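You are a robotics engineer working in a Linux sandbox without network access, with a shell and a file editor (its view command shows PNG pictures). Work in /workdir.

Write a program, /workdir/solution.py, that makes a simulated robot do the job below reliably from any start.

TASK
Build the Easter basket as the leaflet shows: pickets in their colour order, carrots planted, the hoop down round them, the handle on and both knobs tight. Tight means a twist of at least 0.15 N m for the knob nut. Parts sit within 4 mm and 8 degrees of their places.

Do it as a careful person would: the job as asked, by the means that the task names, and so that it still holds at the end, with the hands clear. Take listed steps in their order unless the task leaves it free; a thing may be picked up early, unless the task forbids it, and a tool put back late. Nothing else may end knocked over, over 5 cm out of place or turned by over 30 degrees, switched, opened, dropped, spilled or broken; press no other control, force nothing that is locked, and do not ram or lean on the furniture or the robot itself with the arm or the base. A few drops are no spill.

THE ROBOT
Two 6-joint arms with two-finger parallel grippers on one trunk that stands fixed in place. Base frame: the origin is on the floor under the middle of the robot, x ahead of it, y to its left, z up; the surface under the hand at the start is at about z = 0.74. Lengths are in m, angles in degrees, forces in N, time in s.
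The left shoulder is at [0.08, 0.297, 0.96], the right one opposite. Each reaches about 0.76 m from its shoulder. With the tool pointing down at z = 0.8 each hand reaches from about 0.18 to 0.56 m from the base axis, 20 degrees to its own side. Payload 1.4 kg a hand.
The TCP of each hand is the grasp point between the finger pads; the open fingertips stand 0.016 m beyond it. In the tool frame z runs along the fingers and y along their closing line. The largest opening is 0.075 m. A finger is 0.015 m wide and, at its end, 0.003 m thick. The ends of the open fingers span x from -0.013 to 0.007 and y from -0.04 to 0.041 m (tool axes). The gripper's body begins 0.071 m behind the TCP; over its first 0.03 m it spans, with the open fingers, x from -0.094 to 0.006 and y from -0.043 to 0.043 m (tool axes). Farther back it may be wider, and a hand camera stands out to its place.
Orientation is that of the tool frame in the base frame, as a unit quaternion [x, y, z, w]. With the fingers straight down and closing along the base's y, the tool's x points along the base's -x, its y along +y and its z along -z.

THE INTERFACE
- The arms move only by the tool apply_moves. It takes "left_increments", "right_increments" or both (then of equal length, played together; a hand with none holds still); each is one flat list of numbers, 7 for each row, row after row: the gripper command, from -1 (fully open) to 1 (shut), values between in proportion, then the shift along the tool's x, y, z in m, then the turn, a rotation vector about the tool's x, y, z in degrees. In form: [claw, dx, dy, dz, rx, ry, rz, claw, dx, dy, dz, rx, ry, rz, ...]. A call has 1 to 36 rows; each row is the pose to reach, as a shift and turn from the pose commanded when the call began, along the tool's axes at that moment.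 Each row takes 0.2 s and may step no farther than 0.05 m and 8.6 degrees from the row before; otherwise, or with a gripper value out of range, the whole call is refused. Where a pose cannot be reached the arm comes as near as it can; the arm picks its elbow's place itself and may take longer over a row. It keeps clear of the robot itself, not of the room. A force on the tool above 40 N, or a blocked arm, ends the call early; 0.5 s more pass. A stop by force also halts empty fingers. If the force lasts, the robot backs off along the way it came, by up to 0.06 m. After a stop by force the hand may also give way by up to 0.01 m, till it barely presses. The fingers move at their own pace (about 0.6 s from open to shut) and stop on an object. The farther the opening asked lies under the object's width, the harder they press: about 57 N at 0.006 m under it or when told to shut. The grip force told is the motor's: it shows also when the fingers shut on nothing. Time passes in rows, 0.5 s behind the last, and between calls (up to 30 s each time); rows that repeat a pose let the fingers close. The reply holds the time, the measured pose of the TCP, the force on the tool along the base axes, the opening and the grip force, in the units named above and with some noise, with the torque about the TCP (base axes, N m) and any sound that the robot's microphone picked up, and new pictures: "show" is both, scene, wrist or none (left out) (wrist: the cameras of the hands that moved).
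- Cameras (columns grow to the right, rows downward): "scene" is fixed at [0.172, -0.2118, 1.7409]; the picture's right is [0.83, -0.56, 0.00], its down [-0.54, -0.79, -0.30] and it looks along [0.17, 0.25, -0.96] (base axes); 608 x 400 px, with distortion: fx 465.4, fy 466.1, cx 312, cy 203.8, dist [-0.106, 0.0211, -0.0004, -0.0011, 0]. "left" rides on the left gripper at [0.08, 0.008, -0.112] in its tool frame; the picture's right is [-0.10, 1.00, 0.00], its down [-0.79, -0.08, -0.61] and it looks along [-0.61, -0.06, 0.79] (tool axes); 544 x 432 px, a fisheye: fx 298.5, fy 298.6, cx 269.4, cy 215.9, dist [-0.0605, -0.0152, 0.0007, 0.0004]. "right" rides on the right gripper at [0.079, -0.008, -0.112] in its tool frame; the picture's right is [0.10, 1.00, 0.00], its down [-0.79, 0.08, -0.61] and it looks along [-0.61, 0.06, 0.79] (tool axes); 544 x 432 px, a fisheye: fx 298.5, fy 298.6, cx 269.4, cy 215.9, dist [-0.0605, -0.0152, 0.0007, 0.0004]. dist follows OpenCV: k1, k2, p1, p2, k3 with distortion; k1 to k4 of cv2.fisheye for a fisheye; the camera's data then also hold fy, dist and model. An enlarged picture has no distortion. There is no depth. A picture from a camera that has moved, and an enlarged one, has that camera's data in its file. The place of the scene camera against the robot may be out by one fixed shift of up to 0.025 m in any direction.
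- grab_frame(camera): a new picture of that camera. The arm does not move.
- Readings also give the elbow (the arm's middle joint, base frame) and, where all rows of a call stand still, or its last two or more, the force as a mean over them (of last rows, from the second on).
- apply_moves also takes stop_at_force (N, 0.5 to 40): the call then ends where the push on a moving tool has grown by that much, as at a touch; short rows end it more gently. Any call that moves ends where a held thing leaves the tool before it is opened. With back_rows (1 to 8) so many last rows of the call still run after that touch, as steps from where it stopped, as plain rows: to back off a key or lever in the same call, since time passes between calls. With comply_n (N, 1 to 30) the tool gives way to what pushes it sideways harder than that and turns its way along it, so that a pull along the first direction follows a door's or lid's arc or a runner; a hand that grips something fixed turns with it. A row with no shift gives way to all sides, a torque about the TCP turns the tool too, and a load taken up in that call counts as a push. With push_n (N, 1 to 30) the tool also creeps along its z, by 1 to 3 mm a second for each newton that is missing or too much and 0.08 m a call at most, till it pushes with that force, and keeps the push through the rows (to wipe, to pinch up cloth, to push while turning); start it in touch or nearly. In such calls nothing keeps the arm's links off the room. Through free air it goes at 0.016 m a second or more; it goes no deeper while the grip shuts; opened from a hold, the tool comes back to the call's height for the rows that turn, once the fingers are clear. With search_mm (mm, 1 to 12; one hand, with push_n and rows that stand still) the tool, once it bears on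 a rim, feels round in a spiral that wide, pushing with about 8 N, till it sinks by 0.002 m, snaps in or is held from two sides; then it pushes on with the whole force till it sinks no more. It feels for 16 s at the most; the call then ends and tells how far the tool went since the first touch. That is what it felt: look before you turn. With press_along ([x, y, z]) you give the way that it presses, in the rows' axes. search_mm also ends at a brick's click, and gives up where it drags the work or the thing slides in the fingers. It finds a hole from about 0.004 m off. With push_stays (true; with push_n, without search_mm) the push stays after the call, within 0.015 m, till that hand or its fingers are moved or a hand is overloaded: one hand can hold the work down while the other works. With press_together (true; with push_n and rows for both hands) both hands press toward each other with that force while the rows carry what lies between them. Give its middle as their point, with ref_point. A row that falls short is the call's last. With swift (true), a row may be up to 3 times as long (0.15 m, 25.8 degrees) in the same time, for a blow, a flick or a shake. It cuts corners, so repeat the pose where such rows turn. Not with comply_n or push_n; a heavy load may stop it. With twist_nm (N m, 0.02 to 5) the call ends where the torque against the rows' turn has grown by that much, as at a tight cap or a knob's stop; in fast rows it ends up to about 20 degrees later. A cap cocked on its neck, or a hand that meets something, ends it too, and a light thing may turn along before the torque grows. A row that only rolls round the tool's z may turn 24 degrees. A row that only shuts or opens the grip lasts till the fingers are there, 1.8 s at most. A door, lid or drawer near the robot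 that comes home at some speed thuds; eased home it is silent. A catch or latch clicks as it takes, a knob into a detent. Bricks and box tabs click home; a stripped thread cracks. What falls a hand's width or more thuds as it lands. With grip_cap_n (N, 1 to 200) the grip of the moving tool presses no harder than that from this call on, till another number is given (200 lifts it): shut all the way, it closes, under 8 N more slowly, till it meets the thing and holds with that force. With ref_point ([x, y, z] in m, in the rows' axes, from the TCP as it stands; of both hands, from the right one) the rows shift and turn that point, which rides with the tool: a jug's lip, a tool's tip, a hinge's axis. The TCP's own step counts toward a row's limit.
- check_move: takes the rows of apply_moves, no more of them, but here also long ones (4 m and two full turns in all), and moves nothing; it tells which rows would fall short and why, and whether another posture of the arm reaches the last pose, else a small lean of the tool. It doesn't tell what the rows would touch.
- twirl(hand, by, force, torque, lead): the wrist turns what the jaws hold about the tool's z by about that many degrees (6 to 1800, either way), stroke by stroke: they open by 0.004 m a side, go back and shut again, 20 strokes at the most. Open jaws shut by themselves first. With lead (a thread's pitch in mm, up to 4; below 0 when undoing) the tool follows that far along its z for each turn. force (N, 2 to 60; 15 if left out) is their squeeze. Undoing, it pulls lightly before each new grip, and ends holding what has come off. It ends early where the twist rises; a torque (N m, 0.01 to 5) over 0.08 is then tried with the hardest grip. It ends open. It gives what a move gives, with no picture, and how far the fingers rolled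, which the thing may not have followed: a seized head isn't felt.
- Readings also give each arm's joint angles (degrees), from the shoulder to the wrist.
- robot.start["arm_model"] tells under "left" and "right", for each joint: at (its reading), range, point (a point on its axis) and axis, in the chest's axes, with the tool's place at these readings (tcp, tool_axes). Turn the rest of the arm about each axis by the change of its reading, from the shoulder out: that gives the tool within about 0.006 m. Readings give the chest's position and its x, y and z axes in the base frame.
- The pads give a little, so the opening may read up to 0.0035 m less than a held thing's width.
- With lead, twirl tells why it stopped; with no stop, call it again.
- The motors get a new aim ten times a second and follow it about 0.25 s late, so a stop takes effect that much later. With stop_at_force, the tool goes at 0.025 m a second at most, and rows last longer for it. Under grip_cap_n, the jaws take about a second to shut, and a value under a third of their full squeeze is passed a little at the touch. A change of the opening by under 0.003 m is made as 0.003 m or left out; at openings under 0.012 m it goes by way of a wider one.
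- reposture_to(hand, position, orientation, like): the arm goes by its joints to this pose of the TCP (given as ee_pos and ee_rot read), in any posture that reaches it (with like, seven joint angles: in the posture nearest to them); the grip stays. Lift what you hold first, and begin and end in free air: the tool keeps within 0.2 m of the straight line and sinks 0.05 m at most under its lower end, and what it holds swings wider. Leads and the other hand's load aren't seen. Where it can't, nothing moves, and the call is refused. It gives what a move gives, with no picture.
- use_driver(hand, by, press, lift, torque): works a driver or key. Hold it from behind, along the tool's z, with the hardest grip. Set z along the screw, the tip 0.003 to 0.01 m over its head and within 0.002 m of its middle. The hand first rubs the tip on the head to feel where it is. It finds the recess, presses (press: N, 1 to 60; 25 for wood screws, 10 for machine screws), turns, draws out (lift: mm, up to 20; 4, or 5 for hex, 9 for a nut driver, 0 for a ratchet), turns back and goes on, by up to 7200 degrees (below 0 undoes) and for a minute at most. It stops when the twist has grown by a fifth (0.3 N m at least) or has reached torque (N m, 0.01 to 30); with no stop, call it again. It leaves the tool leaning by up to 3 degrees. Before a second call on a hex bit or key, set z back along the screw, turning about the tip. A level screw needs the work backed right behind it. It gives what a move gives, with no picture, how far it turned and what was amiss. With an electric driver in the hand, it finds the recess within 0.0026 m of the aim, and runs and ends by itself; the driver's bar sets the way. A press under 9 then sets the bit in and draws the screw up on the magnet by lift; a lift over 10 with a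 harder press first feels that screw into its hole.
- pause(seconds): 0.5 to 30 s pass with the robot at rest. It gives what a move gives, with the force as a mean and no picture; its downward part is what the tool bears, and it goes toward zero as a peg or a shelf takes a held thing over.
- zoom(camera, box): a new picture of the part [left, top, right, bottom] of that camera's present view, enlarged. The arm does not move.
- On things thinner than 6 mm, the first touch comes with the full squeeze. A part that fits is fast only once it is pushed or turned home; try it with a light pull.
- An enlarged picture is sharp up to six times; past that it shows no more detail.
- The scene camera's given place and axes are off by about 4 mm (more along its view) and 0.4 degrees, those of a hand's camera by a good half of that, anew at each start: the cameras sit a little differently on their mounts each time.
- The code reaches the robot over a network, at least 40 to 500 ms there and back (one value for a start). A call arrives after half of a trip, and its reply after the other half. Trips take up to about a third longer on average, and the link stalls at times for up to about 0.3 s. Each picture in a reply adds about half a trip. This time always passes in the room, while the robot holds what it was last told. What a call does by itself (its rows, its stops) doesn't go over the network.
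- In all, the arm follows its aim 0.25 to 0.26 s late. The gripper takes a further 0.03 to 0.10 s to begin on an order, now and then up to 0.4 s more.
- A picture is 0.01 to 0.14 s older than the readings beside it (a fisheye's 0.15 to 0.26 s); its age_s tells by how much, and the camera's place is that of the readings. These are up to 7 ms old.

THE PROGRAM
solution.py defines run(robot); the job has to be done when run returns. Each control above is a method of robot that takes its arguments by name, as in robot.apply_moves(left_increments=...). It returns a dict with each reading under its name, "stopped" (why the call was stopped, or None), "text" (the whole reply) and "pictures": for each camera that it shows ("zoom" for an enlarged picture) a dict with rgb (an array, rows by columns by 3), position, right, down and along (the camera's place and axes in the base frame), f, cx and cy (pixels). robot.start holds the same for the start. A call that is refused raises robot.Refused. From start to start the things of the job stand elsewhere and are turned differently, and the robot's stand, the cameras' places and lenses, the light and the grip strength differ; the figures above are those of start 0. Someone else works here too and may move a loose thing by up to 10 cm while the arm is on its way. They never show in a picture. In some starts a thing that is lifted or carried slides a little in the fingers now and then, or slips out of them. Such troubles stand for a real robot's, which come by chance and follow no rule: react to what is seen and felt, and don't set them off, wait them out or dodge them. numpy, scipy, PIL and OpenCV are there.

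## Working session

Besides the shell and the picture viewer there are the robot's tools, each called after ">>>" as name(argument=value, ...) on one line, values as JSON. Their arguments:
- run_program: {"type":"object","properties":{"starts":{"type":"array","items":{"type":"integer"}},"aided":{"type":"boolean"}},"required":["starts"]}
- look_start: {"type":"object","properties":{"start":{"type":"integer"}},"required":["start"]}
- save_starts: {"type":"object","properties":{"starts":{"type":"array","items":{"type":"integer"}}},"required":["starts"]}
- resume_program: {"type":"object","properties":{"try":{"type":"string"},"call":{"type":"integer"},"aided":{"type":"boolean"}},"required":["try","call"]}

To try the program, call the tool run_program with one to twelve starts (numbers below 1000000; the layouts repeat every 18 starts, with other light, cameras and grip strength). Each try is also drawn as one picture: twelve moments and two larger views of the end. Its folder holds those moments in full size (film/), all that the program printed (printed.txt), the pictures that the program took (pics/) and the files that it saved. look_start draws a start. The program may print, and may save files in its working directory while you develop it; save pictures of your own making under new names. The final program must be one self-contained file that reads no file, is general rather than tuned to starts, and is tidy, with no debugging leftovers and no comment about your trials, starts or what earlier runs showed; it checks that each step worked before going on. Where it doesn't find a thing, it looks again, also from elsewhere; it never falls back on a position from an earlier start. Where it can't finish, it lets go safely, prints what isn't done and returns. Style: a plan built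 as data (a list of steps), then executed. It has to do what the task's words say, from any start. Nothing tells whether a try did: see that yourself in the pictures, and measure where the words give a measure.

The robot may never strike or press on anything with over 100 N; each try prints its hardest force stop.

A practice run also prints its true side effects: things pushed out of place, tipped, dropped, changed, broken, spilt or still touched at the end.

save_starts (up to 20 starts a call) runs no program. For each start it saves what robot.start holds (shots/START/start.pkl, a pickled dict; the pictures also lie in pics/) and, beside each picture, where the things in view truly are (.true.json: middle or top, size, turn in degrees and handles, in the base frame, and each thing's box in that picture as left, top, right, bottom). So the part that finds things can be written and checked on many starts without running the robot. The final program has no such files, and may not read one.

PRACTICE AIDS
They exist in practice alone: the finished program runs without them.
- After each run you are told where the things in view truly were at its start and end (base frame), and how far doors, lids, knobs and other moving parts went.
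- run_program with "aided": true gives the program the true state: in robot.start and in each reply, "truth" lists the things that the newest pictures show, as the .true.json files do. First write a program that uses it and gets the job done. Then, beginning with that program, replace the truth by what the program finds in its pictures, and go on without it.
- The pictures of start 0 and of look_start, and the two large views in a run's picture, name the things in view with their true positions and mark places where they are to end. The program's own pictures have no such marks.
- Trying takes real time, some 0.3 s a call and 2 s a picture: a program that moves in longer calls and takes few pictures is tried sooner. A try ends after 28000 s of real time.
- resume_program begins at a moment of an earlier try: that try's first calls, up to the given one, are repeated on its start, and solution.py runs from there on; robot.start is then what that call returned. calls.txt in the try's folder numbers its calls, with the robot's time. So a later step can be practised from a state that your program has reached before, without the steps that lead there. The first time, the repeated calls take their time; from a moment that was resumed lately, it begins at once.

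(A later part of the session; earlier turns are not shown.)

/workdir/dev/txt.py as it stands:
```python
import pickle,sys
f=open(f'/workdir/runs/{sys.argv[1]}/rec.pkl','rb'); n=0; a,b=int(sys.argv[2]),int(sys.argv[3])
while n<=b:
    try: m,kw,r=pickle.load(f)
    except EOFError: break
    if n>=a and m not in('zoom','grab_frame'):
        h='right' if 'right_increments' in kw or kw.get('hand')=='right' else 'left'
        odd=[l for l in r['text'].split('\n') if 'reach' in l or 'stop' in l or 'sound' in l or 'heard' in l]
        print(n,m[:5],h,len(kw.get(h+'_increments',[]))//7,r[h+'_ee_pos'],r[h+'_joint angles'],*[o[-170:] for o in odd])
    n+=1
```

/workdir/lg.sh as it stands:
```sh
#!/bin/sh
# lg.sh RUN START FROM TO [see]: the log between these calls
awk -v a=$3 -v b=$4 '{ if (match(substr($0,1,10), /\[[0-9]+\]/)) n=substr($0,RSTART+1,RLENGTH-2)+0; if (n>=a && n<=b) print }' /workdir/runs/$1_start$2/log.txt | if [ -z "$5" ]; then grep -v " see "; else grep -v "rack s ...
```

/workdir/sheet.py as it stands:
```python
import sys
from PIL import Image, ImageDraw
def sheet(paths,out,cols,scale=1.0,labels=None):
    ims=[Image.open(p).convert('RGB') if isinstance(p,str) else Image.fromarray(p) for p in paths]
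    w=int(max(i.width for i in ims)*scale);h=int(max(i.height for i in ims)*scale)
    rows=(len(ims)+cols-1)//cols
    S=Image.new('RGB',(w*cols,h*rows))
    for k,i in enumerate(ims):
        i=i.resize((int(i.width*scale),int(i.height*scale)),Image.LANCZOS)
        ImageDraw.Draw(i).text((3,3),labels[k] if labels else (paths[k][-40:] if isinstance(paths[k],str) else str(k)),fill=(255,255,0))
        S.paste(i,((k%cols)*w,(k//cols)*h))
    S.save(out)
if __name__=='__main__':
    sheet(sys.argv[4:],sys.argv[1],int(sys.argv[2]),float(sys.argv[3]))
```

```bash
cd /workdir && python3 dev/txt.py 049_start1010 1 441 | grep -n "reach\|stop" | head -8 | cut -c1-330; python3 dev/txt.py 049_start1010 350 441 | grep right | tail -32 | head -14 | cut -c1-200
```

```text
249:386 apply right 36 [0.2971, -0.101, 0.8262] [68.1, 37.8, 0.0, 116.1, 57.5, 162.1, 113.3] right hand out of reach, approached as far as the arm can: row 1 (row 1: the arm would meet the robot's body; short by 0.012 m and 1.0 degrees)
251:388 apply right 36 [0.2974, -0.1012, 0.8262] [68.0, 37.8, 0.0, 116.1, 57.4, 162.1, 113.2] right hand out of reach, approached as far as the arm can: row 1 (row 1: the arm would meet the robot's body; short by 0.011 m and 1.0 degrees)
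253:390 apply right 36 [0.2977, -0.1018, 0.8263] [67.9, 37.8, 0.0, 116.1, 57.4, 162.1, 113.0] right hand out of reach, approached as far as the arm can: row 1 (row 1: the arm would meet the robot's body; short by 0.011 m and 1.0 degrees)
255:392 apply right 36 [0.298, -0.1023, 0.8264] [67.8, 37.8, 0.0, 116.2, 57.3, 162.1, 112.8] right hand out of reach, approached as far as the arm can: row 1 (row 1: the arm would meet the robot's body; short by 0.011 m and 1.0 degrees)
257:394 apply right 36 [0.2978, -0.1025, 0.8259] [67.8, 37.8, 0.0, 116.3, 57.2, 162.1, 112.8] right hand out of reach, approached as far as the arm can: row 1 (row 1: the arm would meet the robot's body; short by 0.01 m and 0.0 degrees)
259:396 apply right 36 [0.2977, -0.1025, 0.8258] [67.8, 37.8, 0.0, 116.3, 57.2, 162.1, 112.8] right hand out of reach, approached as far as the arm can: row 1 (row 1: the arm would meet the robot's body; short by 0.011 m and 1.0 degrees)
261:398 apply right 36 [0.2977, -0.1025, 0.8259] [67.8, 37.8, 0.0, 116.3, 57.2, 162.1, 112.8] right hand out of reach, approached as far as the arm can: row 1 (row 1: the arm would meet the robot's body; short by 0.01 m and 0.0 degrees)
263:400 apply right 36 [0.2979, -0.1029, 0.8259] [67.8, 37.8, 0.0, 116.3, 57.1, 162.1, 112.4] right hand out of reach, approached as far as the arm can: row 1 (row 1: the arm would meet the robot's body; short by 0.007 m and 1.0 degrees)
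410 apply right 36 [0.2978, -0.1031, 0.8258] [67.8, 37.8, 0.0, 116.3, 57.2, 162.1, 112.3] right hand out of reach, approached as far as the arm can: row 1 (row 1: the arm would meet the robot's body; 
411 repos right 0 [0.2977, -0.1029, 0.8258] [67.8, 37.8, 0.0, 116.3, 57.2, 162.1, 112.3]
412 apply right 36 [0.2978, -0.1031, 0.8258] [67.8, 37.8, 0.0, 116.3, 57.2, 162.1, 112.3] right hand out of reach, approached as far as the arm can: row 1 (row 1: the arm would meet the robot's body; 
413 repos right 0 [0.2977, -0.1029, 0.8258] [67.8, 37.8, 0.0, 116.3, 57.2, 162.1, 112.3]
414 apply right 36 [0.2979, -0.1031, 0.8258] [67.8, 37.8, 0.0, 116.3, 57.2, 162.1, 112.2] right hand out of reach, approached as far as the arm can: row 1 (row 1: the arm would meet the robot's body; 
415 repos right 0 [0.2977, -0.1029, 0.8258] [67.8, 37.8, 0.0, 116.3, 57.2, 162.1, 112.3]
416 apply right 36 [0.2981, -0.1032, 0.826] [67.7, 37.7, 0.0, 116.3, 57.2, 162.1, 112.2] right hand out of reach, approached as far as the arm can: row 1 (row 1: the arm would meet the robot's body; s
417 repos right 0 [0.2978, -0.103, 0.8258] [67.8, 37.8, 0.0, 116.3, 57.2, 162.1, 112.2]
418 apply right 36 [0.2979, -0.1031, 0.8259] [67.7, 37.8, 0.0, 116.3, 57.2, 162.1, 112.2] right hand out of reach, approached as far as the arm can: row 1 (row 1: the arm would meet the robot's body; 
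419 repos right 0 [0.2977, -0.1029, 0.8258] [67.8, 37.8, 0.0, 116.3, 57.2, 162.1, 112.2]
420 apply right 36 [0.2979, -0.1031, 0.8259] [67.7, 37.8, 0.0, 116.3, 57.2, 162.1, 112.2] right hand out of reach, approached as far as the arm can: row 1 (row 1: the arm would meet the robot's body; 
421 repos right 0 [0.2978, -0.1029, 0.8258] [67.8, 37.8, 0.0, 116.3, 57.2, 162.1, 112.2]
422 apply right 36 [0.2979, -0.1031, 0.8259] [67.7, 37.8, 0.0, 116.2, 57.2, 162.1, 112.2] right hand out of reach, approached as far as the arm can: row 1 (row 1: the arm would meet the robot's body; 
423 repos right 0 [0.2978, -0.1029, 0.8259] [67.8, 37.8, 0.0, 116.3, 57.2, 162.1, 112.2]
```

```bash
cd /workdir && python3 dev/txt.py 049_start1010 370 386 | cut -c1-130; ./lg.sh 049 1010 366 386; python3 sheet.py v/a.png 4 0.55 runs/049_start1010/ov/{130,133,135,138,142}.jpg $(ls runs/049_start1010/ov/1{4[4-9],5?}.jpg 2>/dev/null| head -3)
```

```text
370 apply right 6 [0.3335, -0.1202, 0.8288] [60.5, 28.4, 0.0, 129.4, 22.3, 165.1, 87.3]
371 apply right 4 [0.3339, -0.1183, 0.8396] [59.6, 25.2, 0.0, 128.2, 26.5, 162.1, 88.6]
373 apply right 6 [0.3342, -0.1187, 0.8285] [61.1, 29.9, 0.0, 128.8, 23.4, 167.2, 90.9]
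374 apply right 3 [0.3337, -0.1201, 0.8343] [60.4, 27.6, 0.0, 128.5, 25.8, 164.7, 90.4]
375 apply right 5 [0.3339, -0.12, 0.8287] [60.8, 29.5, 0.0, 128.6, 24.3, 166.3, 90.8]
376 apply right 4 [0.3344, -0.1164, 0.8413] [60.6, 26.4, 0.0, 127.9, 27.0, 164.6, 90.7]
377 apply left 20 [0.3304, 0.0622, 0.8738] [30.2, 10.7, 0.0, 122.7, 23.2, 54.2, -50.8]
380 apply right 6 [0.327, -0.1161, 0.8212] [62.6, 33.1, 0.0, 126.0, 31.7, 167.1, 99.6]
381 apply right 4 [0.3278, -0.1192, 0.8158] [62.3, 34.0, 0.0, 126.8, 29.3, 167.4, 98.6]
382 apply right 1 [0.3274, -0.1185, 0.8161] [62.4, 33.9, 0.0, 126.8, 29.4, 167.4, 98.8]
383 apply right 1 [0.3274, -0.1185, 0.8161] [62.4, 33.9, 0.0, 126.8, 29.4, 167.4, 98.8]
384 apply right 8 [0.2971, -0.1009, 0.8262] [68.1, 37.8, 0.0, 116.1, 57.5, 162.1, 113.4]
386 apply right 36 [0.2971, -0.101, 0.8262] [68.1, 37.8, 0.0, 116.1, 57.5, 162.1, 113.3] right hand out of reach, approached as fa
[366] t644 r travel [0.339 -0.118 0.846] err [0.5 -0.5 -0.2 0.4 0.2 0.2] F [0.5 0.8 1.2] w 13.0 18.9
[368] t645 r glide z103.1 err [0.1 -0.5 -1. -0.1 0.2 -0.4] F [0.6 0.2 1.1] w 13.0 18.3
[370] t647 r glide z78.7 err [0.7 -1.6 10.5 -0.4 -2.6 -1.4] F [-2.6 -0.3 7.] w 13.0 19.6
 BLOCKED 1 [2.4 4.5 0.] aim [-0.1 0.1 0.]
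[371] t649 r glide z99.7 err [0.5 1.4 0.5 0. 0.2 0.4] F [0.7 0.7 -2.1] w 13.0 19.0
[373] t651 r glide z77.8 err [0.7 -0.1 10.7 -0.4 -2.4 -0.1] F [-1.6 -0.7 7.8] w 13.0 18.4
 BLOCKED 2 [-0.9 3.1 0.] aim [0. -0.2 -0.]
[374] t652 r glide z93.8 err [0.5 0.2 0.8 0.1 -0.1 -0.1] F [-1.2 0.4 -0.6] w 13.0 19.0
[375] t654 r glide z77.8 err [1.2 -1.2 10.9 -0.1 -1.7 -0.5] F [-2.1 0.3 6.7] w 13.0 19.0
 BLOCKED 3 [0.9 2.7 0.] aim [-0. -0.2 -0.]
[376] t655 r glide z98.8 err [1.3 3.3 2.9 -0.3 -0.1 0.7] F [0.1 2.9 -2.5] w 13.0 18.5
[377] t660 l travel [0.34 0.06 0.88] err [1.6 -0.3 -0.9 -0.4 -0.1 -0.] F [0.7 0.5 0.5] w 75.0 0.2
[380] t662 r glide z80.5 err [-0.3 -0.4 -0.1 0.1 -0. -0.4] F [1.7 -4. 2.] w 13.0 19.0
[381] t664 r glide z73.5 err [-1.3 -1.4 1.7 -0.2 -0.3 -0.7] F [0. -2.7 4.8] w 13.0 18.4
 miss [2.6 -0.1 -1.2 0.7 0.]
[383] t665 r grip 32 F [0. 0. 0.4] w 31.9 0.1
[384] t668 r glide z82.8 err [-0.3 0. 0.6 0. -0. 0.] F [0.6 1.4 -0.6] w 31.9 0.1
FITTED ('carrot', array([0. , 0. , 0.1, 1. , 0.]))
== INSPECT
```

View /workdir/v/a.png

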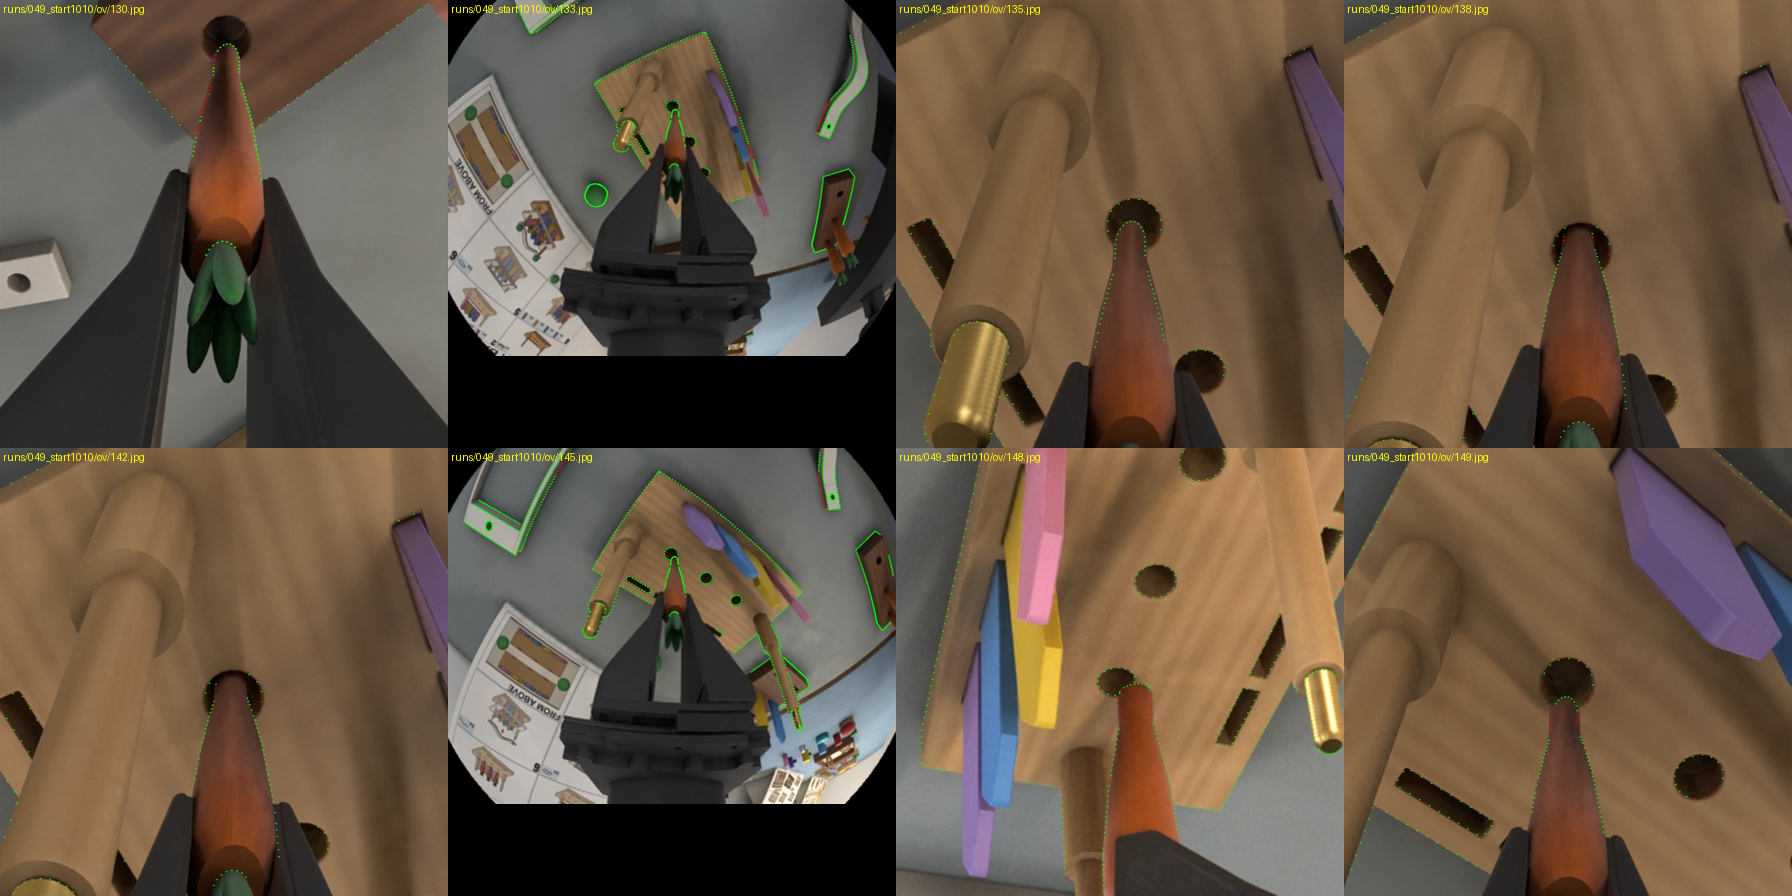

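```bash
cd /workdir && grep -n "LOWER right carrot" runs/049_start1010/log.txt runs/049_start1021/log.txt | cut -c1-120; sed -n '668,770p' runs/049_start1010/log.txt | grep -v "rack share\|hoop share\|handle share\|nut share" | sed 's/  */ /g; s/ M \[[^]]*\]//; s/\[ /[/g; s/ \]/]/g; s/share //' | cut -c1-120 | head -64
```

```text
runs/049_start1010/log.txt:340:== LOWER right carrot base [ 0.426 -0.122  0.747]
runs/049_start1010/log.txt:364:== LOWER right carrot base [ 0.427 -0.121  0.747]
runs/049_start1010/log.txt:427:== LOWER right carrot base [ 0.413 -0.042  0.747]
runs/049_start1010/log.txt:454:== LOWER right carrot base [ 0.414 -0.042  0.747]
runs/049_start1010/log.txt:621:== LOWER right carrot base [ 0.327 -0.159  0.747]
runs/049_start1010/log.txt:684:== LOWER right carrot carrot rack [0.222 0.151 0.746]
runs/049_start1010/log.txt:770:== LOWER right carrot carrot rack [0.225 0.096 0.746]
runs/049_start1010/log.txt:817:== LOWER right carrot None [ 0.236 -0.234  0.745]
runs/049_start1010/log.txt:851:== LOWER right carrot base [ 0.348 -0.123  0.747]
runs/049_start1021/log.txt:511:== LOWER right carrot base [0.458 0.14  0.747]
[256] t458 l travel [0.25 0.45 1.] err [-0.3 -0.8 -0.1 0.2 -0. -0.] F [3.2 1.8 2.] w 75.0 0.0
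[257] t464 r travel [0.236 0.11 0.83] err [0.9 -1.8 -1.1 0.1 0.4 0.6] F [-0.3 -0.6 1.5] w 31.9 0.0
 [258] see r carrot 1.00/1.00 n 81 moved [-0. -0. 0.4 -0.1 -0.3 0.]
[259] t466 r glide z84.3 err [0.4 2.3 2.2 -0. -0.3 -0.3] F [0.8 -1.2 -0.1] w 31.9 0.0
 [260] see r carrot 0.99/0.99 n 79 moved [0.8 0.1 0.1 0.5 -1. -0.]
[261] t468 r glide z78.2 err [-0. -1.4 -1.6 -0.3 0.1 0.6] F [-1.7 -0.8 0.2] w 31.9 0.1
 [262] see r carrot 0.85/0.85 n 82 moved [0.5 0.4 0.1 0.1 -0.3 -0.]
[263] t469 r glide z78.2 err [0.6 0.2 -0.9 -0.2 0.1 -0.] F [0.9 1.1 -3.8] w 31.9 0.0
[264] t470 r grip 10 F [0.6 0.5 0.4] w 13.3 22.6
[265] t473 r glide z106.4 err [-0.3 0.4 0.8 -0.1 0. -0.2] F [0.3 0.9 -2.1] w 13.3 22.3
 [266] see r carrot 0.82/0.86 n 85 moved [-3. 3.2 0.4 2.1 2.7 -0.]
 [266] see r carrot 0.84/0.84 n 88 moved [-6.2 3. -0.3 2.1 3.9 -0.]
== LOWER right carrot carrot rack [0.222 0.151 0.746]
[267] t476 r travel [0.227 0.144 0.847] err [-1.1 0.9 0.1 -0.2 0. -0.] F [-2. -1.3 1.6] w 13.3 21.9
 [268] see r carrot 0.89/0.89 n 86 moved [13. 0.7 -2.9 0.6 -7. 0.]
[269] t478 r glide z105.3 err [1.2 -0. -1. -0.3 0.2 0.2] F [-1.3 0.3 -1.1] w 13.3 21.8
 [270] see r carrot 0.85/0.85 n 64 moved [-9.5 -0.6 1.6 0.1 -1.7 0.]
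 [270] see r carrot 0.90/0.90 n 64 moved [-17.3 -1.3 3. -0.4 4.1 -0.4]
[271] t480 r glide z83.5 err [-1.2 1.4 9.4 -0.6 -1.2 -0.6] F [0.6 -2.7 4.9] w 13.0 21.0
 BLOCKED 1 [-2.9 -1.5 0.] aim [-0.1 0.1 0.]
[272] t481 r glide z104.5 err [0.3 1.3 2.1 0.1 -0.4 -0.4] F [1.2 1.2 -3.5] w 13.0 21.3
 [273] see r carrot 0.91/0.91 n 66 moved [-13.1 -2.1 1.8 -0.7 -1.1 -0.]
[274] t483 r glide z83.3 err [0.3 3.3 9.1 -0.3 -1. -0.9] F [-0.4 -3.7 4.5] w 13.0 21.7
 BLOCKED 2 [-4.5 1.2 0.] aim [0. -0.2 -0.]
[275] t485 r glide z99.3 err [-0.5 -0.3 -0.3 -0. -0.2 -0.5] F [1.3 2.4 -0.7] w 13.0 21.3
[276] t486 r glide z83.3 err [1.6 3.3 9.5 0.2 -0.8 -0.8] F [-1.7 -2.9 4.7] w 13.0 21.7
 BLOCKED 3 [-3.7 2. 0.] aim [-0. -0.2 -0.]
[277] t488 r glide z104.3 err [-0.1 0.1 0.3 0.3 -0.2 -0.1] F [2.4 2.3 -2.1] w 13.0 21.2
 [278] see r carrot 0.93/0.93 n 66 moved [-11. -1.2 1.9 -0.1 -1.8 -0.]
[279] t490 r glide z83.0 err [0.8 2.8 9.6 -0. -1.1 -0.9] F [-1.4 -3.9 3.6] w 13.0 21.1
 BLOCKED 4 [-3.2 0.6 0.] aim [0. -0.2 0.]
[280] t491 r glide z99.0 err [0.4 0.7 1. 0. -0.3 -0.7] F [1.6 1.3 -1.5] w 13.0 21.9
[281] t492 r glide z83.0 err [2. 3.5 9.7 0.1 -0.7 -1.] F [-1.8 -3.7 5.4] w 13.0 21.5
 BLOCKED 5 [-3.1 1.9 0.] aim [-0.1 -0.1 0.]
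[282] t494 r glide z99.0 err [0.5 1.1 2.1 0. -0.4 -0.5] F [2.4 1.9 -1.1] w 13.0 21.9
[283] t495 r glide z83.0 err [0.4 3. 10.1 -0. -0.8 -1.2] F [-1.4 -1.9 3.3] w 13.0 21.4
 BLOCKED 6 [-2.6 0.1 0.] aim [0.1 -0.1 0.]
[284] t497 r glide z104.0 err [-0.3 0.3 1.3 0.1 -0.1 -0.4] F [0.8 1.8 -2.6] w 13.0 21.2
 [285] see r carrot 0.94/0.94 n 66 moved [-9.6 -1. 1.6 -0. -2.1 -0.]
[286] t499 r glide z82.8 err [1.6 3.2 9.8 0.2 -0.7 -0.9] F [0. -3.5 7.5] w 13.0 21.6
 BLOCKED 7 [-1.9 1. 0.] aim [0.1 -0.1 0.]
[287] t500 r glide z98.8 err [-1.4 -1.6 -0.7 -0.2 0. 0.1] F [-0.6 0.6 -1.9] w 13.0 21.5
[288] t501 r glide z82.8 err [0.3 3.1 10.2 0.1 -0.7 -1.] F [-1.5 -3.2 5.1] w 13.0 21.9
 BLOCKED 8 [-1.6 -0.7 0.] aim [0.1 -0.1 0.]
[289] t503 r glide z98.8 err [-0.1 1.3 -0.3 -0.1 -0.3 -0.5] F [1.1 2.1 -2.5] w 13.0 21.4
[290] t504 r glide z82.8 err [0.3 2.4 9.7 0. -0.7 -1.] F [-0.4 -1.7 4.3] w 13.0 21.8
 BLOCKED 9 [-0.5 -0.4 0.] aim [0.5 -0.1 0.]
[291] t505 r glide z103.8 err [0.2 0.7 1.7 0. -0.1 -0.2] F [0.6 0.9 -1.7] w 13.0 21.6
 [292] see r carrot 0.94/0.94 n 66 moved [-8.1 -0.8 1.4 0.1 -2.8 -0.]
[293] t508 r glide z82.6 err [0.6 1.2 10.3 -0. -0.9 -0.6] F [-0.6 -2.4 4.8] w 13.0 21.5
 BLOCKED 10 [1.5 -0.7 0.] aim [0.5 0.3 -0.]
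[294] t508 r glide z98.6 err [-0.2 -0.8 -0.1 -0.1 -0.1 0.3] F [-1.4 1. -2.] w 13.0 21.9
[295] t510 r glide z82.6 err [0.6 3.2 9.9 -0.3 -0.8 -1.1] F [-2. -4.6 6.4] w 13.0 21.0
 BLOCKED 11 [-1.2 0.6 0.] aim [0.3 0.4 0.]
[296] t511 r glide z98.6 err [-1.3 -0.9 -0.3 -0.1 0.1 0.2] F [3.4 3.8 -2.3] w 13.0 21.0
[297] t512 r glide z82.6 err [0.7 3.6 9.8 -0.2 -1. -1.] F [-0.5 -2.6 3.4] w 13.0 21.3
 BLOCKED 12 [-1.5 0.6 0.] aim [0.4 0.4 0.]
[298] t514 r glide z103.6 err [-1. -0.9 -1.5 -0. -0. 0.2] F [1. 2. -2.2] w 13.0 21.4
 [299] see r carrot 0.93/0.93 n 66 moved [-9.8 -0.9 1.6 -0. -0.6 -0.]
[300] t516 r glide z82.5 err [1.9 2.8 10. 0.1 -1. -1.] F [-0.8 -3.9 4.2] w 13.0 21.2
 BLOCKED 13 [-0.1 1.6 0.] aim [0.5 0.1 0.]
[301] t517 r glide z98.5 err [0.2 -1.1 -1.1 0.1 0.1 0.1] F [0.9 1.3 -2.3] w 13.0 21.4
[302] t518 r glide z82.5 err [0.1 3. 10. -0.2 -1.1 -0.9] F [-2. -2. 4.2] w 13.0 20.9
 BLOCKED 14 [-0.1 -1.1 0.] aim [0.5 0.1 0.]
```

```bash
cd /workdir && wc -l src/*.py && cat src/a_geometry.py src/b_parts.py
```

```text
   221 src/a_geometry.py
   160 src/b_parts.py
   340 src/c_sight.py
    54 src/d_arm.py
   219 src/e_belief.py
   208 src/f_hand.py
   153 src/g_cell.py
   172 src/h_plan.py
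   179 src/i_job.py
   276 src/j_hands.py
   236 src/k_build.py
    11 src/z_main.py
  2229 total
import collections
import contextlib
import copy
import functools
import itertools

import cv2
import numpy as np
from scipy.linalg import block_diag
from scipy.optimize import linear_sum_assignment
from scipy.spatial import ConvexHull, cKDTree
from scipy.spatial.transform import Rotation

MM = 1e-3
DEG = np.pi / 180
TABLE = 0.74
WOOD = 6000.0  # N per cubic metre
HANDS = ("left", "right")


# ---------------------------------------------------------------- poses

def pose(rotation=None, position=None):
    out = np.eye(4)
    if rotation is not None:
        out[:3, :3] = rotation
    if position is not None:
        out[:3, 3] = position
    return out


def shift(x=0.0, y=0.0, z=0.0):
    return pose(None, (x, y, z))


def turn(vector):
    return cv2.Rodrigues(np.asarray(vector, float))[0]


def turn_vector(rotation):
    return Rotation.from_matrix(rotation).as_rotvec()


def about(axis, degrees):
    return pose(turn(np.eye(3)["xyz".index(axis)] * degrees * DEG))


def inverse(a):
    return pose(a[:3, :3].T, -a[:3, :3].T @ a[:3, 3])


def carry(a, points):
    return np.asarray(points) @ a[:3, :3].T + a[:3, 3]


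def nudged(a, step):
    """The pose a, shifted by step[:3] and turned by step[3:] in its own axes."""
    return a @ pose(turn(step[3:]), step[:3])


def gap(a, b):
    """The step that nudges a into b."""
    d = inverse(a) @ b
    return np.r_[d[:3, 3], turn_vector(d[:3, :3])]


def blend(a, b, part):
    return nudged(a, gap(a, b) * part)


def lying(x, y, yaw, z=TABLE):
    return shift(x, y, z) @ about("z", yaw)


def spun(a, point, degrees):
    """The pose a, turned clockwise about the upright through a point."""
    return shift(*point) @ about("z", -degrees) @ shift(*-point) @ a


def yaw_of(a):
    return np.arctan2(a[1, 0], a[0, 0]) / DEG


def lean_of(a):
    return np.arccos(np.clip(a[2, 2], -1, 1)) / DEG


def wrapped(degrees, period=360):
    return (degrees + period / 2) % period - period / 2


def unit(v):
    return v / (np.linalg.norm(v, axis=-1, keepdims=True) + 1e-12)


# ---------------------------------------------------------------- shapes

def block(x, y, z):
    return np.array(list(itertools.product(x, y, z)), float)


def ring(radius, z, x=0.0, y=0.0, n=24):
    a = np.arange(n) * 2 * np.pi / n
    return np.c_[x + radius * np.cos(a), y + radius * np.sin(a), np.full(n, float(z))]


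def lathe(profile, x=0.0, y=0.0, n=24):
    return np.vstack([ring(r, z, x, y, n) for r, z in profile])


def extruded(outline, y0, y1):
    return np.array([(x, y, z) for x, z in outline for y in (y0, y1)], float)


def rectangle(x, y, z, length, width):
    corners = ((-1, -1), (1, -1), (1, 1), (-1, 1))
    return np.array([(x + i * length / 2, y + j * width / 2, z) for i, j in corners])


class Solid:
    """A convex piece of one paint, from its corners in mm."""

    def __init__(self, paint, corners):
        self.paint = paint
        hull = ConvexHull(corners * MM)
        self.corners, self.weight = hull.points[hull.vertices], hull.volume * WOOD
        self.planes = np.unique(hull.equations.round(6), axis=0)
        self.middle = (self.corners.min(0) + self.corners.max(0)) / 2
        self.radius = np.linalg.norm(self.corners - self.middle, axis=1).max()
        self.faces, self.edges = hull.points[hull.simplices], []
        normals = hull.equations[:, :3]
        for i, (face, others) in enumerate(zip(hull.simplices, hull.neighbors)):
            for k, j in enumerate(others):
                if i < j and normals[i] @ normals[j] < 0.99999:
                    self.edges.append((*hull.points[np.delete(face, k)], normals[i], normals[j]))

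    def distance(self, points):
        return (points @ self.planes[:, :3].T + self.planes[:, 3]).max(-1)

    def crossing(self, eye, rays, grown):
        """Where the lines eye + t * rays enter and leave the solid, grown by that much."""
        rate = rays @ self.planes[:, :3].T
        t = (grown - self.planes[:, :3] @ eye - self.planes[:, 3]) / np.where(abs(rate) < 1e-9, 1e-9, rate)
        return np.where(rate < 0, t, -np.inf).max(1), np.where(rate >= 0, t, np.inf).min(1)


class Shape:
    """A rigid thing: convex solids, and the rims of upright holes (corners in mm, anticlockwise).

    Its girth is known to within `give`. Glossy faces lose their colour at a grazing sight.
    """

    def __init__(self, solids, holes=(), spacing=3 * MM, grain=4 * MM, give=0.1 * MM, glossy=False):
        self.solids, self.grain, self.grazing = solids, grain, 0.17 * glossy
        rows = []
        for solid in solids:
            for a, b, *faces in solid.edges:
                lower, upper = sorted(faces, key=lambda normal: normal[2])
                crease = solid.paint == "white" and upper[2] > 0.5 and lower[2] < 0.3
                rows += [(p, unit(b - a), upper, lower, solid, crease) for p in self._along(a, b, spacing)]
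        outside = len(rows)
        for solid, rim in holes:
            for a, b in zip(rim * MM, np.roll(rim, -1, 0) * MM):
                wall = np.cross((0, 0, 1), unit(b - a))
                rows += [(p, unit(b - a), (0, 0, 1), wall, solid, True) for p in self._along(a, b, spacing)]
        self.point, self.tangent, self.face, self.other = (np.array([r[k] for r in rows], float) for k in range(4))
        self.owner = np.array([solids.index(r[4]) for r in rows])
        self.rim, self.hole = np.array([r[5] for r in rows]), np.arange(len(rows)) >= outside
        self.paint = np.array([r[4].paint for r in rows])
        self.exposed = np.ones(len(rows), bool)
        for k, solid in enumerate(solids):
            self.exposed &= (self.owner == k) | (solid.distance(self.point) > 0.2 * MM)
        self.corners = np.vstack([s.corners for s in solids])
        self.middle = (self.corners.min(0) + self.corners.max(0)) / 2
        self.size = np.linalg.norm(np.ptp(self.corners, axis=0))
        self.swelling = 1 + np.array([1, 1, 0]) * give / abs(self.corners).max(0)

    @staticmethod
    def _along(a, b, spacing):
        n = max(1, round(np.linalg.norm(b - a) / spacing))
        return a + np.outer((np.arange(n) + 0.5) / n, b - a)

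    def skin(self):
        """Points all over the surface, about a grain apart."""
        points = [self.corners]
        for a, b, c in (face for solid in self.solids for face in solid.faces):
            n = int(max(np.linalg.norm(b - a), np.linalg.norm(c - a)) / self.grain) + 1
            u, v = np.nonzero(np.add.outer(np.arange(n + 1), np.arange(n + 1)) <= n)
            points.append(a + np.outer(u, b - a) / n + np.outer(v, c - a) / n)
        points = np.vstack(points)
        return points[np.unique(np.floor(points / self.grain), axis=0, return_index=True)[1]]

    def outline(self, eye):
        """The edge samples that can show against something else, as seen from eye."""
        sight = unit(eye - self.point)
        a, b = (self.face * sight).sum(1), (self.other * sight).sum(1)
        border = (a * b < 0) & ~self.hole & (np.maximum(a, b) > self.grazing)
        index = np.flatnonzero(self.exposed & (border | (self.rim & (a > 0.2))))
        outward = self.other[index] + self.face[index] * ~(self.rim & (a > 0))[index, None]
        across = unit(np.cross(self.tangent[index], sight[index]))
        return index, across * np.sign((across * outward).sum(1))[:, None]


class Body:
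    """Shapes that move together, each at its place in the body's axes."""

    def __init__(self, parts):
        planes = [s.planes @ inverse(at) for shape, at in parts for s in shape.solids]
        self.planes = np.vstack(planes).astype(np.float32)
        self.first = np.cumsum([0] + [len(p) for p in planes[:-1]])
        self.corners = np.vstack([carry(at, shape.corners) for shape, at in parts])
        self.low, self.high = self.corners.min(0), self.corners.max(0)

    def clearance(self, at, cloud, enough=30 * MM, floor=TABLE):
        """How far the body at that pose stays from the cloud's points and the table."""
        lowest = (self.corners @ at[2, :3]).min() + at[2, 3]
        points = carry(inverse(at), cloud[cloud[:, 2] > lowest - enough])
        points = points[((points > self.low - enough) & (points < self.high + enough)).all(1)]
        distances = self.planes[:, :3] @ points.T.astype(np.float32) + self.planes[:, 3:]
        return min(np.maximum.reduceat(distances, self.first).min(initial=enough), lowest - floor)


# ---------------------------------------------------------------- the kit (mm)

PLATE, HOLE_DEPTH = 18.0, 12.0
POST_X, SHOULDER, POST_TOP, STUD_TOP = 78.0, 64.0, 135.0, 152.0
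ROW_Y, SLOT_X, HOLE_X = 43.0, (-46.5, -15.5, 15.5, 46.5), (-40.0, 0.0, 40.0)
PICKET_LENGTH, HANDLE_FOOT, PITCH = 91.0, 8.0, 1.0
COLOURS = ("pink", "yellow", "blue", "lilac")
DOWN = pose(np.diag([-1.0, 1.0, -1.0]))


def at_mm(x=0.0, y=0.0, z=0.0):
    return shift(x * MM, y * MM, z * MM)


RACK_SLOTS = [at_mm(x, y, 6) @ about("z", 90) for x in (-66, -22, 22, 66) for y in (-26, 26)]
RACK_HOLES = [at_mm(x, 0, 6) for x in (-56, 0, 56)]


def base_shape():
    plate = Solid("wood", block((-92, 92), (-54, 54), (0, PLATE)))
    solids = [plate]
    for x in (-POST_X, POST_X):
        solids += [Solid("wood", lathe(((8.5, PLATE), (8.5, SHOULDER)), x)),
                   Solid("wood", lathe(((5.15, SHOULDER), (5.15, POST_TOP - 0.4)), x)),
                   Solid("brass", lathe(((2.9, POST_TOP), (2.9, STUD_TOP - 1.5), (1.8, STUD_TOP)), x))]
    holes = [(plate, rectangle(x, y, PLATE, 25.8, 5.7)) for x in SLOT_X for y in (-ROW_Y, ROW_Y)]
    return Shape(solids, holes + [(plate, ring(6, PLATE, x, n=16)) for x in HOLE_X])


def picket_shape(colour):
    outline = ((-12.5, 0), (12.5, 0), (12.5, 77.3), (0, PICKET_LENGTH), (-12.5, 77.3))
    return Shape([Solid(colour, extruded(outline, -2.5, 2.5))], spacing=1.5 * MM, glossy=True)


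def hoop_shape():
    ends = [Solid("white", block((s * 64.2, s * 92), (-47, 47), (0, 14))) for s in (-1, 1)]
    rails = [Solid("white", block((-92, 92), (s * 47, s * 51.5), (0, 14))) for s in (-1, 1)]
    return Shape(ends + rails, [(end, ring(5.9, 14, s * POST_X)) for end, s in zip(ends, (-1, 1))])


def handle_shape():
    ends = [Solid("white", block((s * 64, s * 92), (-9, 9), (0, HANDLE_FOOT))) for s in (-1, 1)]
    xs = np.linspace(-64, 64, 17)
    zs = 26 * np.cos(xs / 64 * np.pi / 2) ** 2
    arch = [Solid("white", extruded(((a, c), (b, d), (a, c + HANDLE_FOOT), (b, d + HANDLE_FOOT)), -9, 9))
            for a, b, c, d in zip(xs, xs[1:], zs, zs[1:])]
    return Shape(ends + arch, [(end, ring(3.65, HANDLE_FOOT, s * POST_X)) for end, s in zip(ends, (-1, 1))])


def nut_shape():
    profile = ((9.3, 0), (13.5, 4.6), (13.5, 15.7), (9.75, 21), (4, 23))
    return Shape([Solid("green", lathe(profile, n=32))], spacing=1.5 * MM)


@functools.lru_cache(maxsize=None)
def carrot_shape(opening=None):
    """The felt carrot; fingers at that opening (mm) flatten it along its y."""
    flat = (1, np.clip((opening + 1.7) / 24, 0.4, 1) if opening else 1, 1)
    root = Solid("carrot", lathe(((4.85, 12), (7.35, 26), (9.2, 38), (11.5, 63), (11.5, 74.3), (8.6, 80.5))) * flat)
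    peg = Solid("carrot", lathe(((4.85, 0), (4.85, 12))) * flat)
    leaves = Solid("green", lathe(((4.2, 80.5), (10.5, 95), (10.5, 103)), n=10) * flat)
    shape = Shape([root, peg, leaves], [(root, ring(4.7, 80.5) * flat)], spacing=2 * MM, give=(0.7 if opening else 0.25) * MM)
    shape.exposed &= shape.paint == "carrot"
    return shape


def rack_shape(length, width):
    return Shape([Solid("rack", block((-length / 2, length / 2), (-width / 2, width / 2), (0, 18.7)))])


def trunk_shape():
    """What the hands must keep out of near the robot itself, in the base frame."""
    shoulders = [lathe(((70, 885), (70, 1070)), 60, y, n=12) for y in (-300, 300)]
    solids = [block((100, 178), (-500, 500), (835, 885)), lathe(((60, 885), (60, 1200)), n=8), *shoulders]
    return Shape([Solid("trunk", corners) for corners in solids], spacing=1.0, grain=14 * MM)


def backdrop_shape():
    """The room that the leaning leaflet may take up behind the kit."""
    return Shape([Solid("leaflet", extruded(((0, 0), (150, 260), (152, 259), (2, 0)), -450, 450))], spacing=1.0, grain=14 * MM)


@functools.lru_cache(maxsize=None)
def hand_shape(opening):
    """The fingers at an opening in mm, the gripper's body, the wrist and the camera, in tool axes."""
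    knee, waist, root = ((-21, -4, 0, 5), (6, -10.5, 0, 7.5)), (-48, -28, 2.7, 14), (-48, -60, 4, 24)
    pieces = (((-3, 16, 0, 2.8), (6, 16, 0, 2.8), *knee),
              (*knee, waist, root, (6, -50, 3, 24), (6, -60, 4, 24)),
              (waist, root, (-72, -42, 3, 20), (-96, -47, 4, 24), (-96, -60, 4, 24)))
    corners = [np.array([(x, side * (opening / 2 + y), z) for x, z, *ys in piece for y in ys])
               for side in (-1, 1) for piece in pieces]
    wide = max(opening / 2 + 24, 37)
    corners += [block((-96, 6), (-wide, wide), (-71, -60)), block((-94, 6), (-43, 43), (-101, -71)),
                lathe(((38, -205), (38, -101)), -44, n=8), block((-10, 70), (-12, 12), (-140, -112)),
                block((68, 104), (-24, 24), (-140, -114))]
    shape = Shape([Solid("finger", c) for c in corners], spacing=2.5 * MM, grain=9 * MM)
    shape.exposed &= (shape.point[:, 2] > -36 * MM) & (shape.point[:, 0] > -45 * MM)
    return shape


def grasp_frame(yaw=0.0, tilt=0.0, roll=0.0):
    """Fingers down, the camera looking toward `yaw`, the tips then swung forward by `tilt` and aside by `roll`."""
    return about("z", yaw) @ about("y", -tilt) @ about("x", roll) @ DOWN


class Grasp:
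    """A way to hold a thing: the fingertips reach `past` mm beyond `point`, where it is `width` mm thick."""

    def __init__(self, point, frame, past, width, cost=0.0, squash=0.0, spare=14.0, rough=False):
        self.at = at_mm(*point) @ frame @ at_mm(z=past - 16)
        self.width, self.cost, self.rough = width - squash, cost, rough
        self.open, self.shut, self.approach = width + spare, self.width - 3 if squash else 0, 35.0
        self.holding = self.width - 3.5, width + 3 + 4 * rough


class Kind:
    """A sort of thing: its shape, the turns that leave it the same, how it comes to lie and how it is held."""

    def __init__(self, name, shape, turns, rests=(), grasps=()):
        self.name, self.shape, self.grasps = name, shape, list(grasps)
        self.paint = shape.solids[0].paint
        self.variants = np.array([about("z", a) for a in np.arange(turns) * 360 / turns])
        self.round = turns > 2
        self.rests = [self.grounded(rest) for rest in (np.eye(4), *rests)]
        for grasp in self.grasps:
            x, y, z = carry(inverse(grasp.at), shape.skin).T / MM
            grasp.approach = max(grasp.approach, 30 - z[(abs(x + 3) < 12) & (abs(y) < 20)].min())

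    def grounded(self, rest):
        """Turned like that, with its middle over the origin and its lowest point at height 0."""
        x, y, _ = carry(rest, self.shape.middle)
        return shift(-x, -y, -carry(rest, self.shape.corners)[:, 2].min()) @ rest


def kinds():
    tilts = range(0, 50, 5)
    by_faces = [Grasp((0, 0, 77), grasp_frame(0, t), 10, 5, abs(t - 8) / 25) for t in range(-15, 50, 5)]
    by_edges = [Grasp((0, 0, 60), grasp_frame(90, t), 8, 25, abs(t - 10) / 30, rough=True) for t in tilts]
    by_edges += [Grasp((0, 0, 60), grasp_frame(90, t), past, 25, 2, rough=True) for t, past in ((-90, 1.5), (-55, -2), (-45, -3.5), (65, 0.5), (90, 1.5))]
    made = [Kind(colour + " picket", picket_shape(colour), 2, [about("x", 90)], by_faces + by_edges) for colour in COLOURS]
    made += [
        Kind("carrot", carrot_shape(), 24, [about("x", 83)],
             [Grasp((0, 0, 68), grasp_frame(0, t), 6, 22.5, abs(t - 10) / 40, squash=9, spare=9.5) for t in range(-50, 75, 10)]),
        Kind("hoop", hoop_shape(), 2, [],
             [Grasp((0, 49.25, 7), grasp_frame(yaw, t), 4 - t / 12, 4.5, t / 20) for yaw in (0, 180) for t in tilts]),
        Kind("handle", handle_shape(), 2, [about("x", 90), about("x", 180) @ about("y", 21)],
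             [Grasp((0, 0, 30), grasp_frame(0, t, roll), 8, 18, t / 20 + abs(roll) / 8, rough=roll != 0)
              for roll in range(-50, 60, 10) for t in (tilts[::2] if roll else tilts)]),
        Kind("knob nut", nut_shape(), 24, [about("x", 90), about("x", 180)],
             [Grasp((0, 0, 10), grasp_frame(0, t), 6.5 - t / 15, 27, abs(t - 5) / 20) for t in range(-45, 60, 5)]),
        Kind("base", base_shape(), 2, [],
             [Grasp((x, 0, 118), grasp_frame(side + askew, t), 10, 10.4, t / 30 + abs(askew) / 60, rough=abs(askew) > 30)
              for x in (-POST_X, POST_X) for side in (90, 270) for askew in range(-90, 90, 15) for t in range(0, 60, 10)]),
        Kind("picket rack", rack_shape(170, 100), 2),
        Kind("carrot rack", rack_shape(160, 48), 2),
        Kind("trunk", trunk_shape(), 1),
        Kind("backdrop", backdrop_shape(), 1)]
    return {kind.name: kind for kind in made}
```

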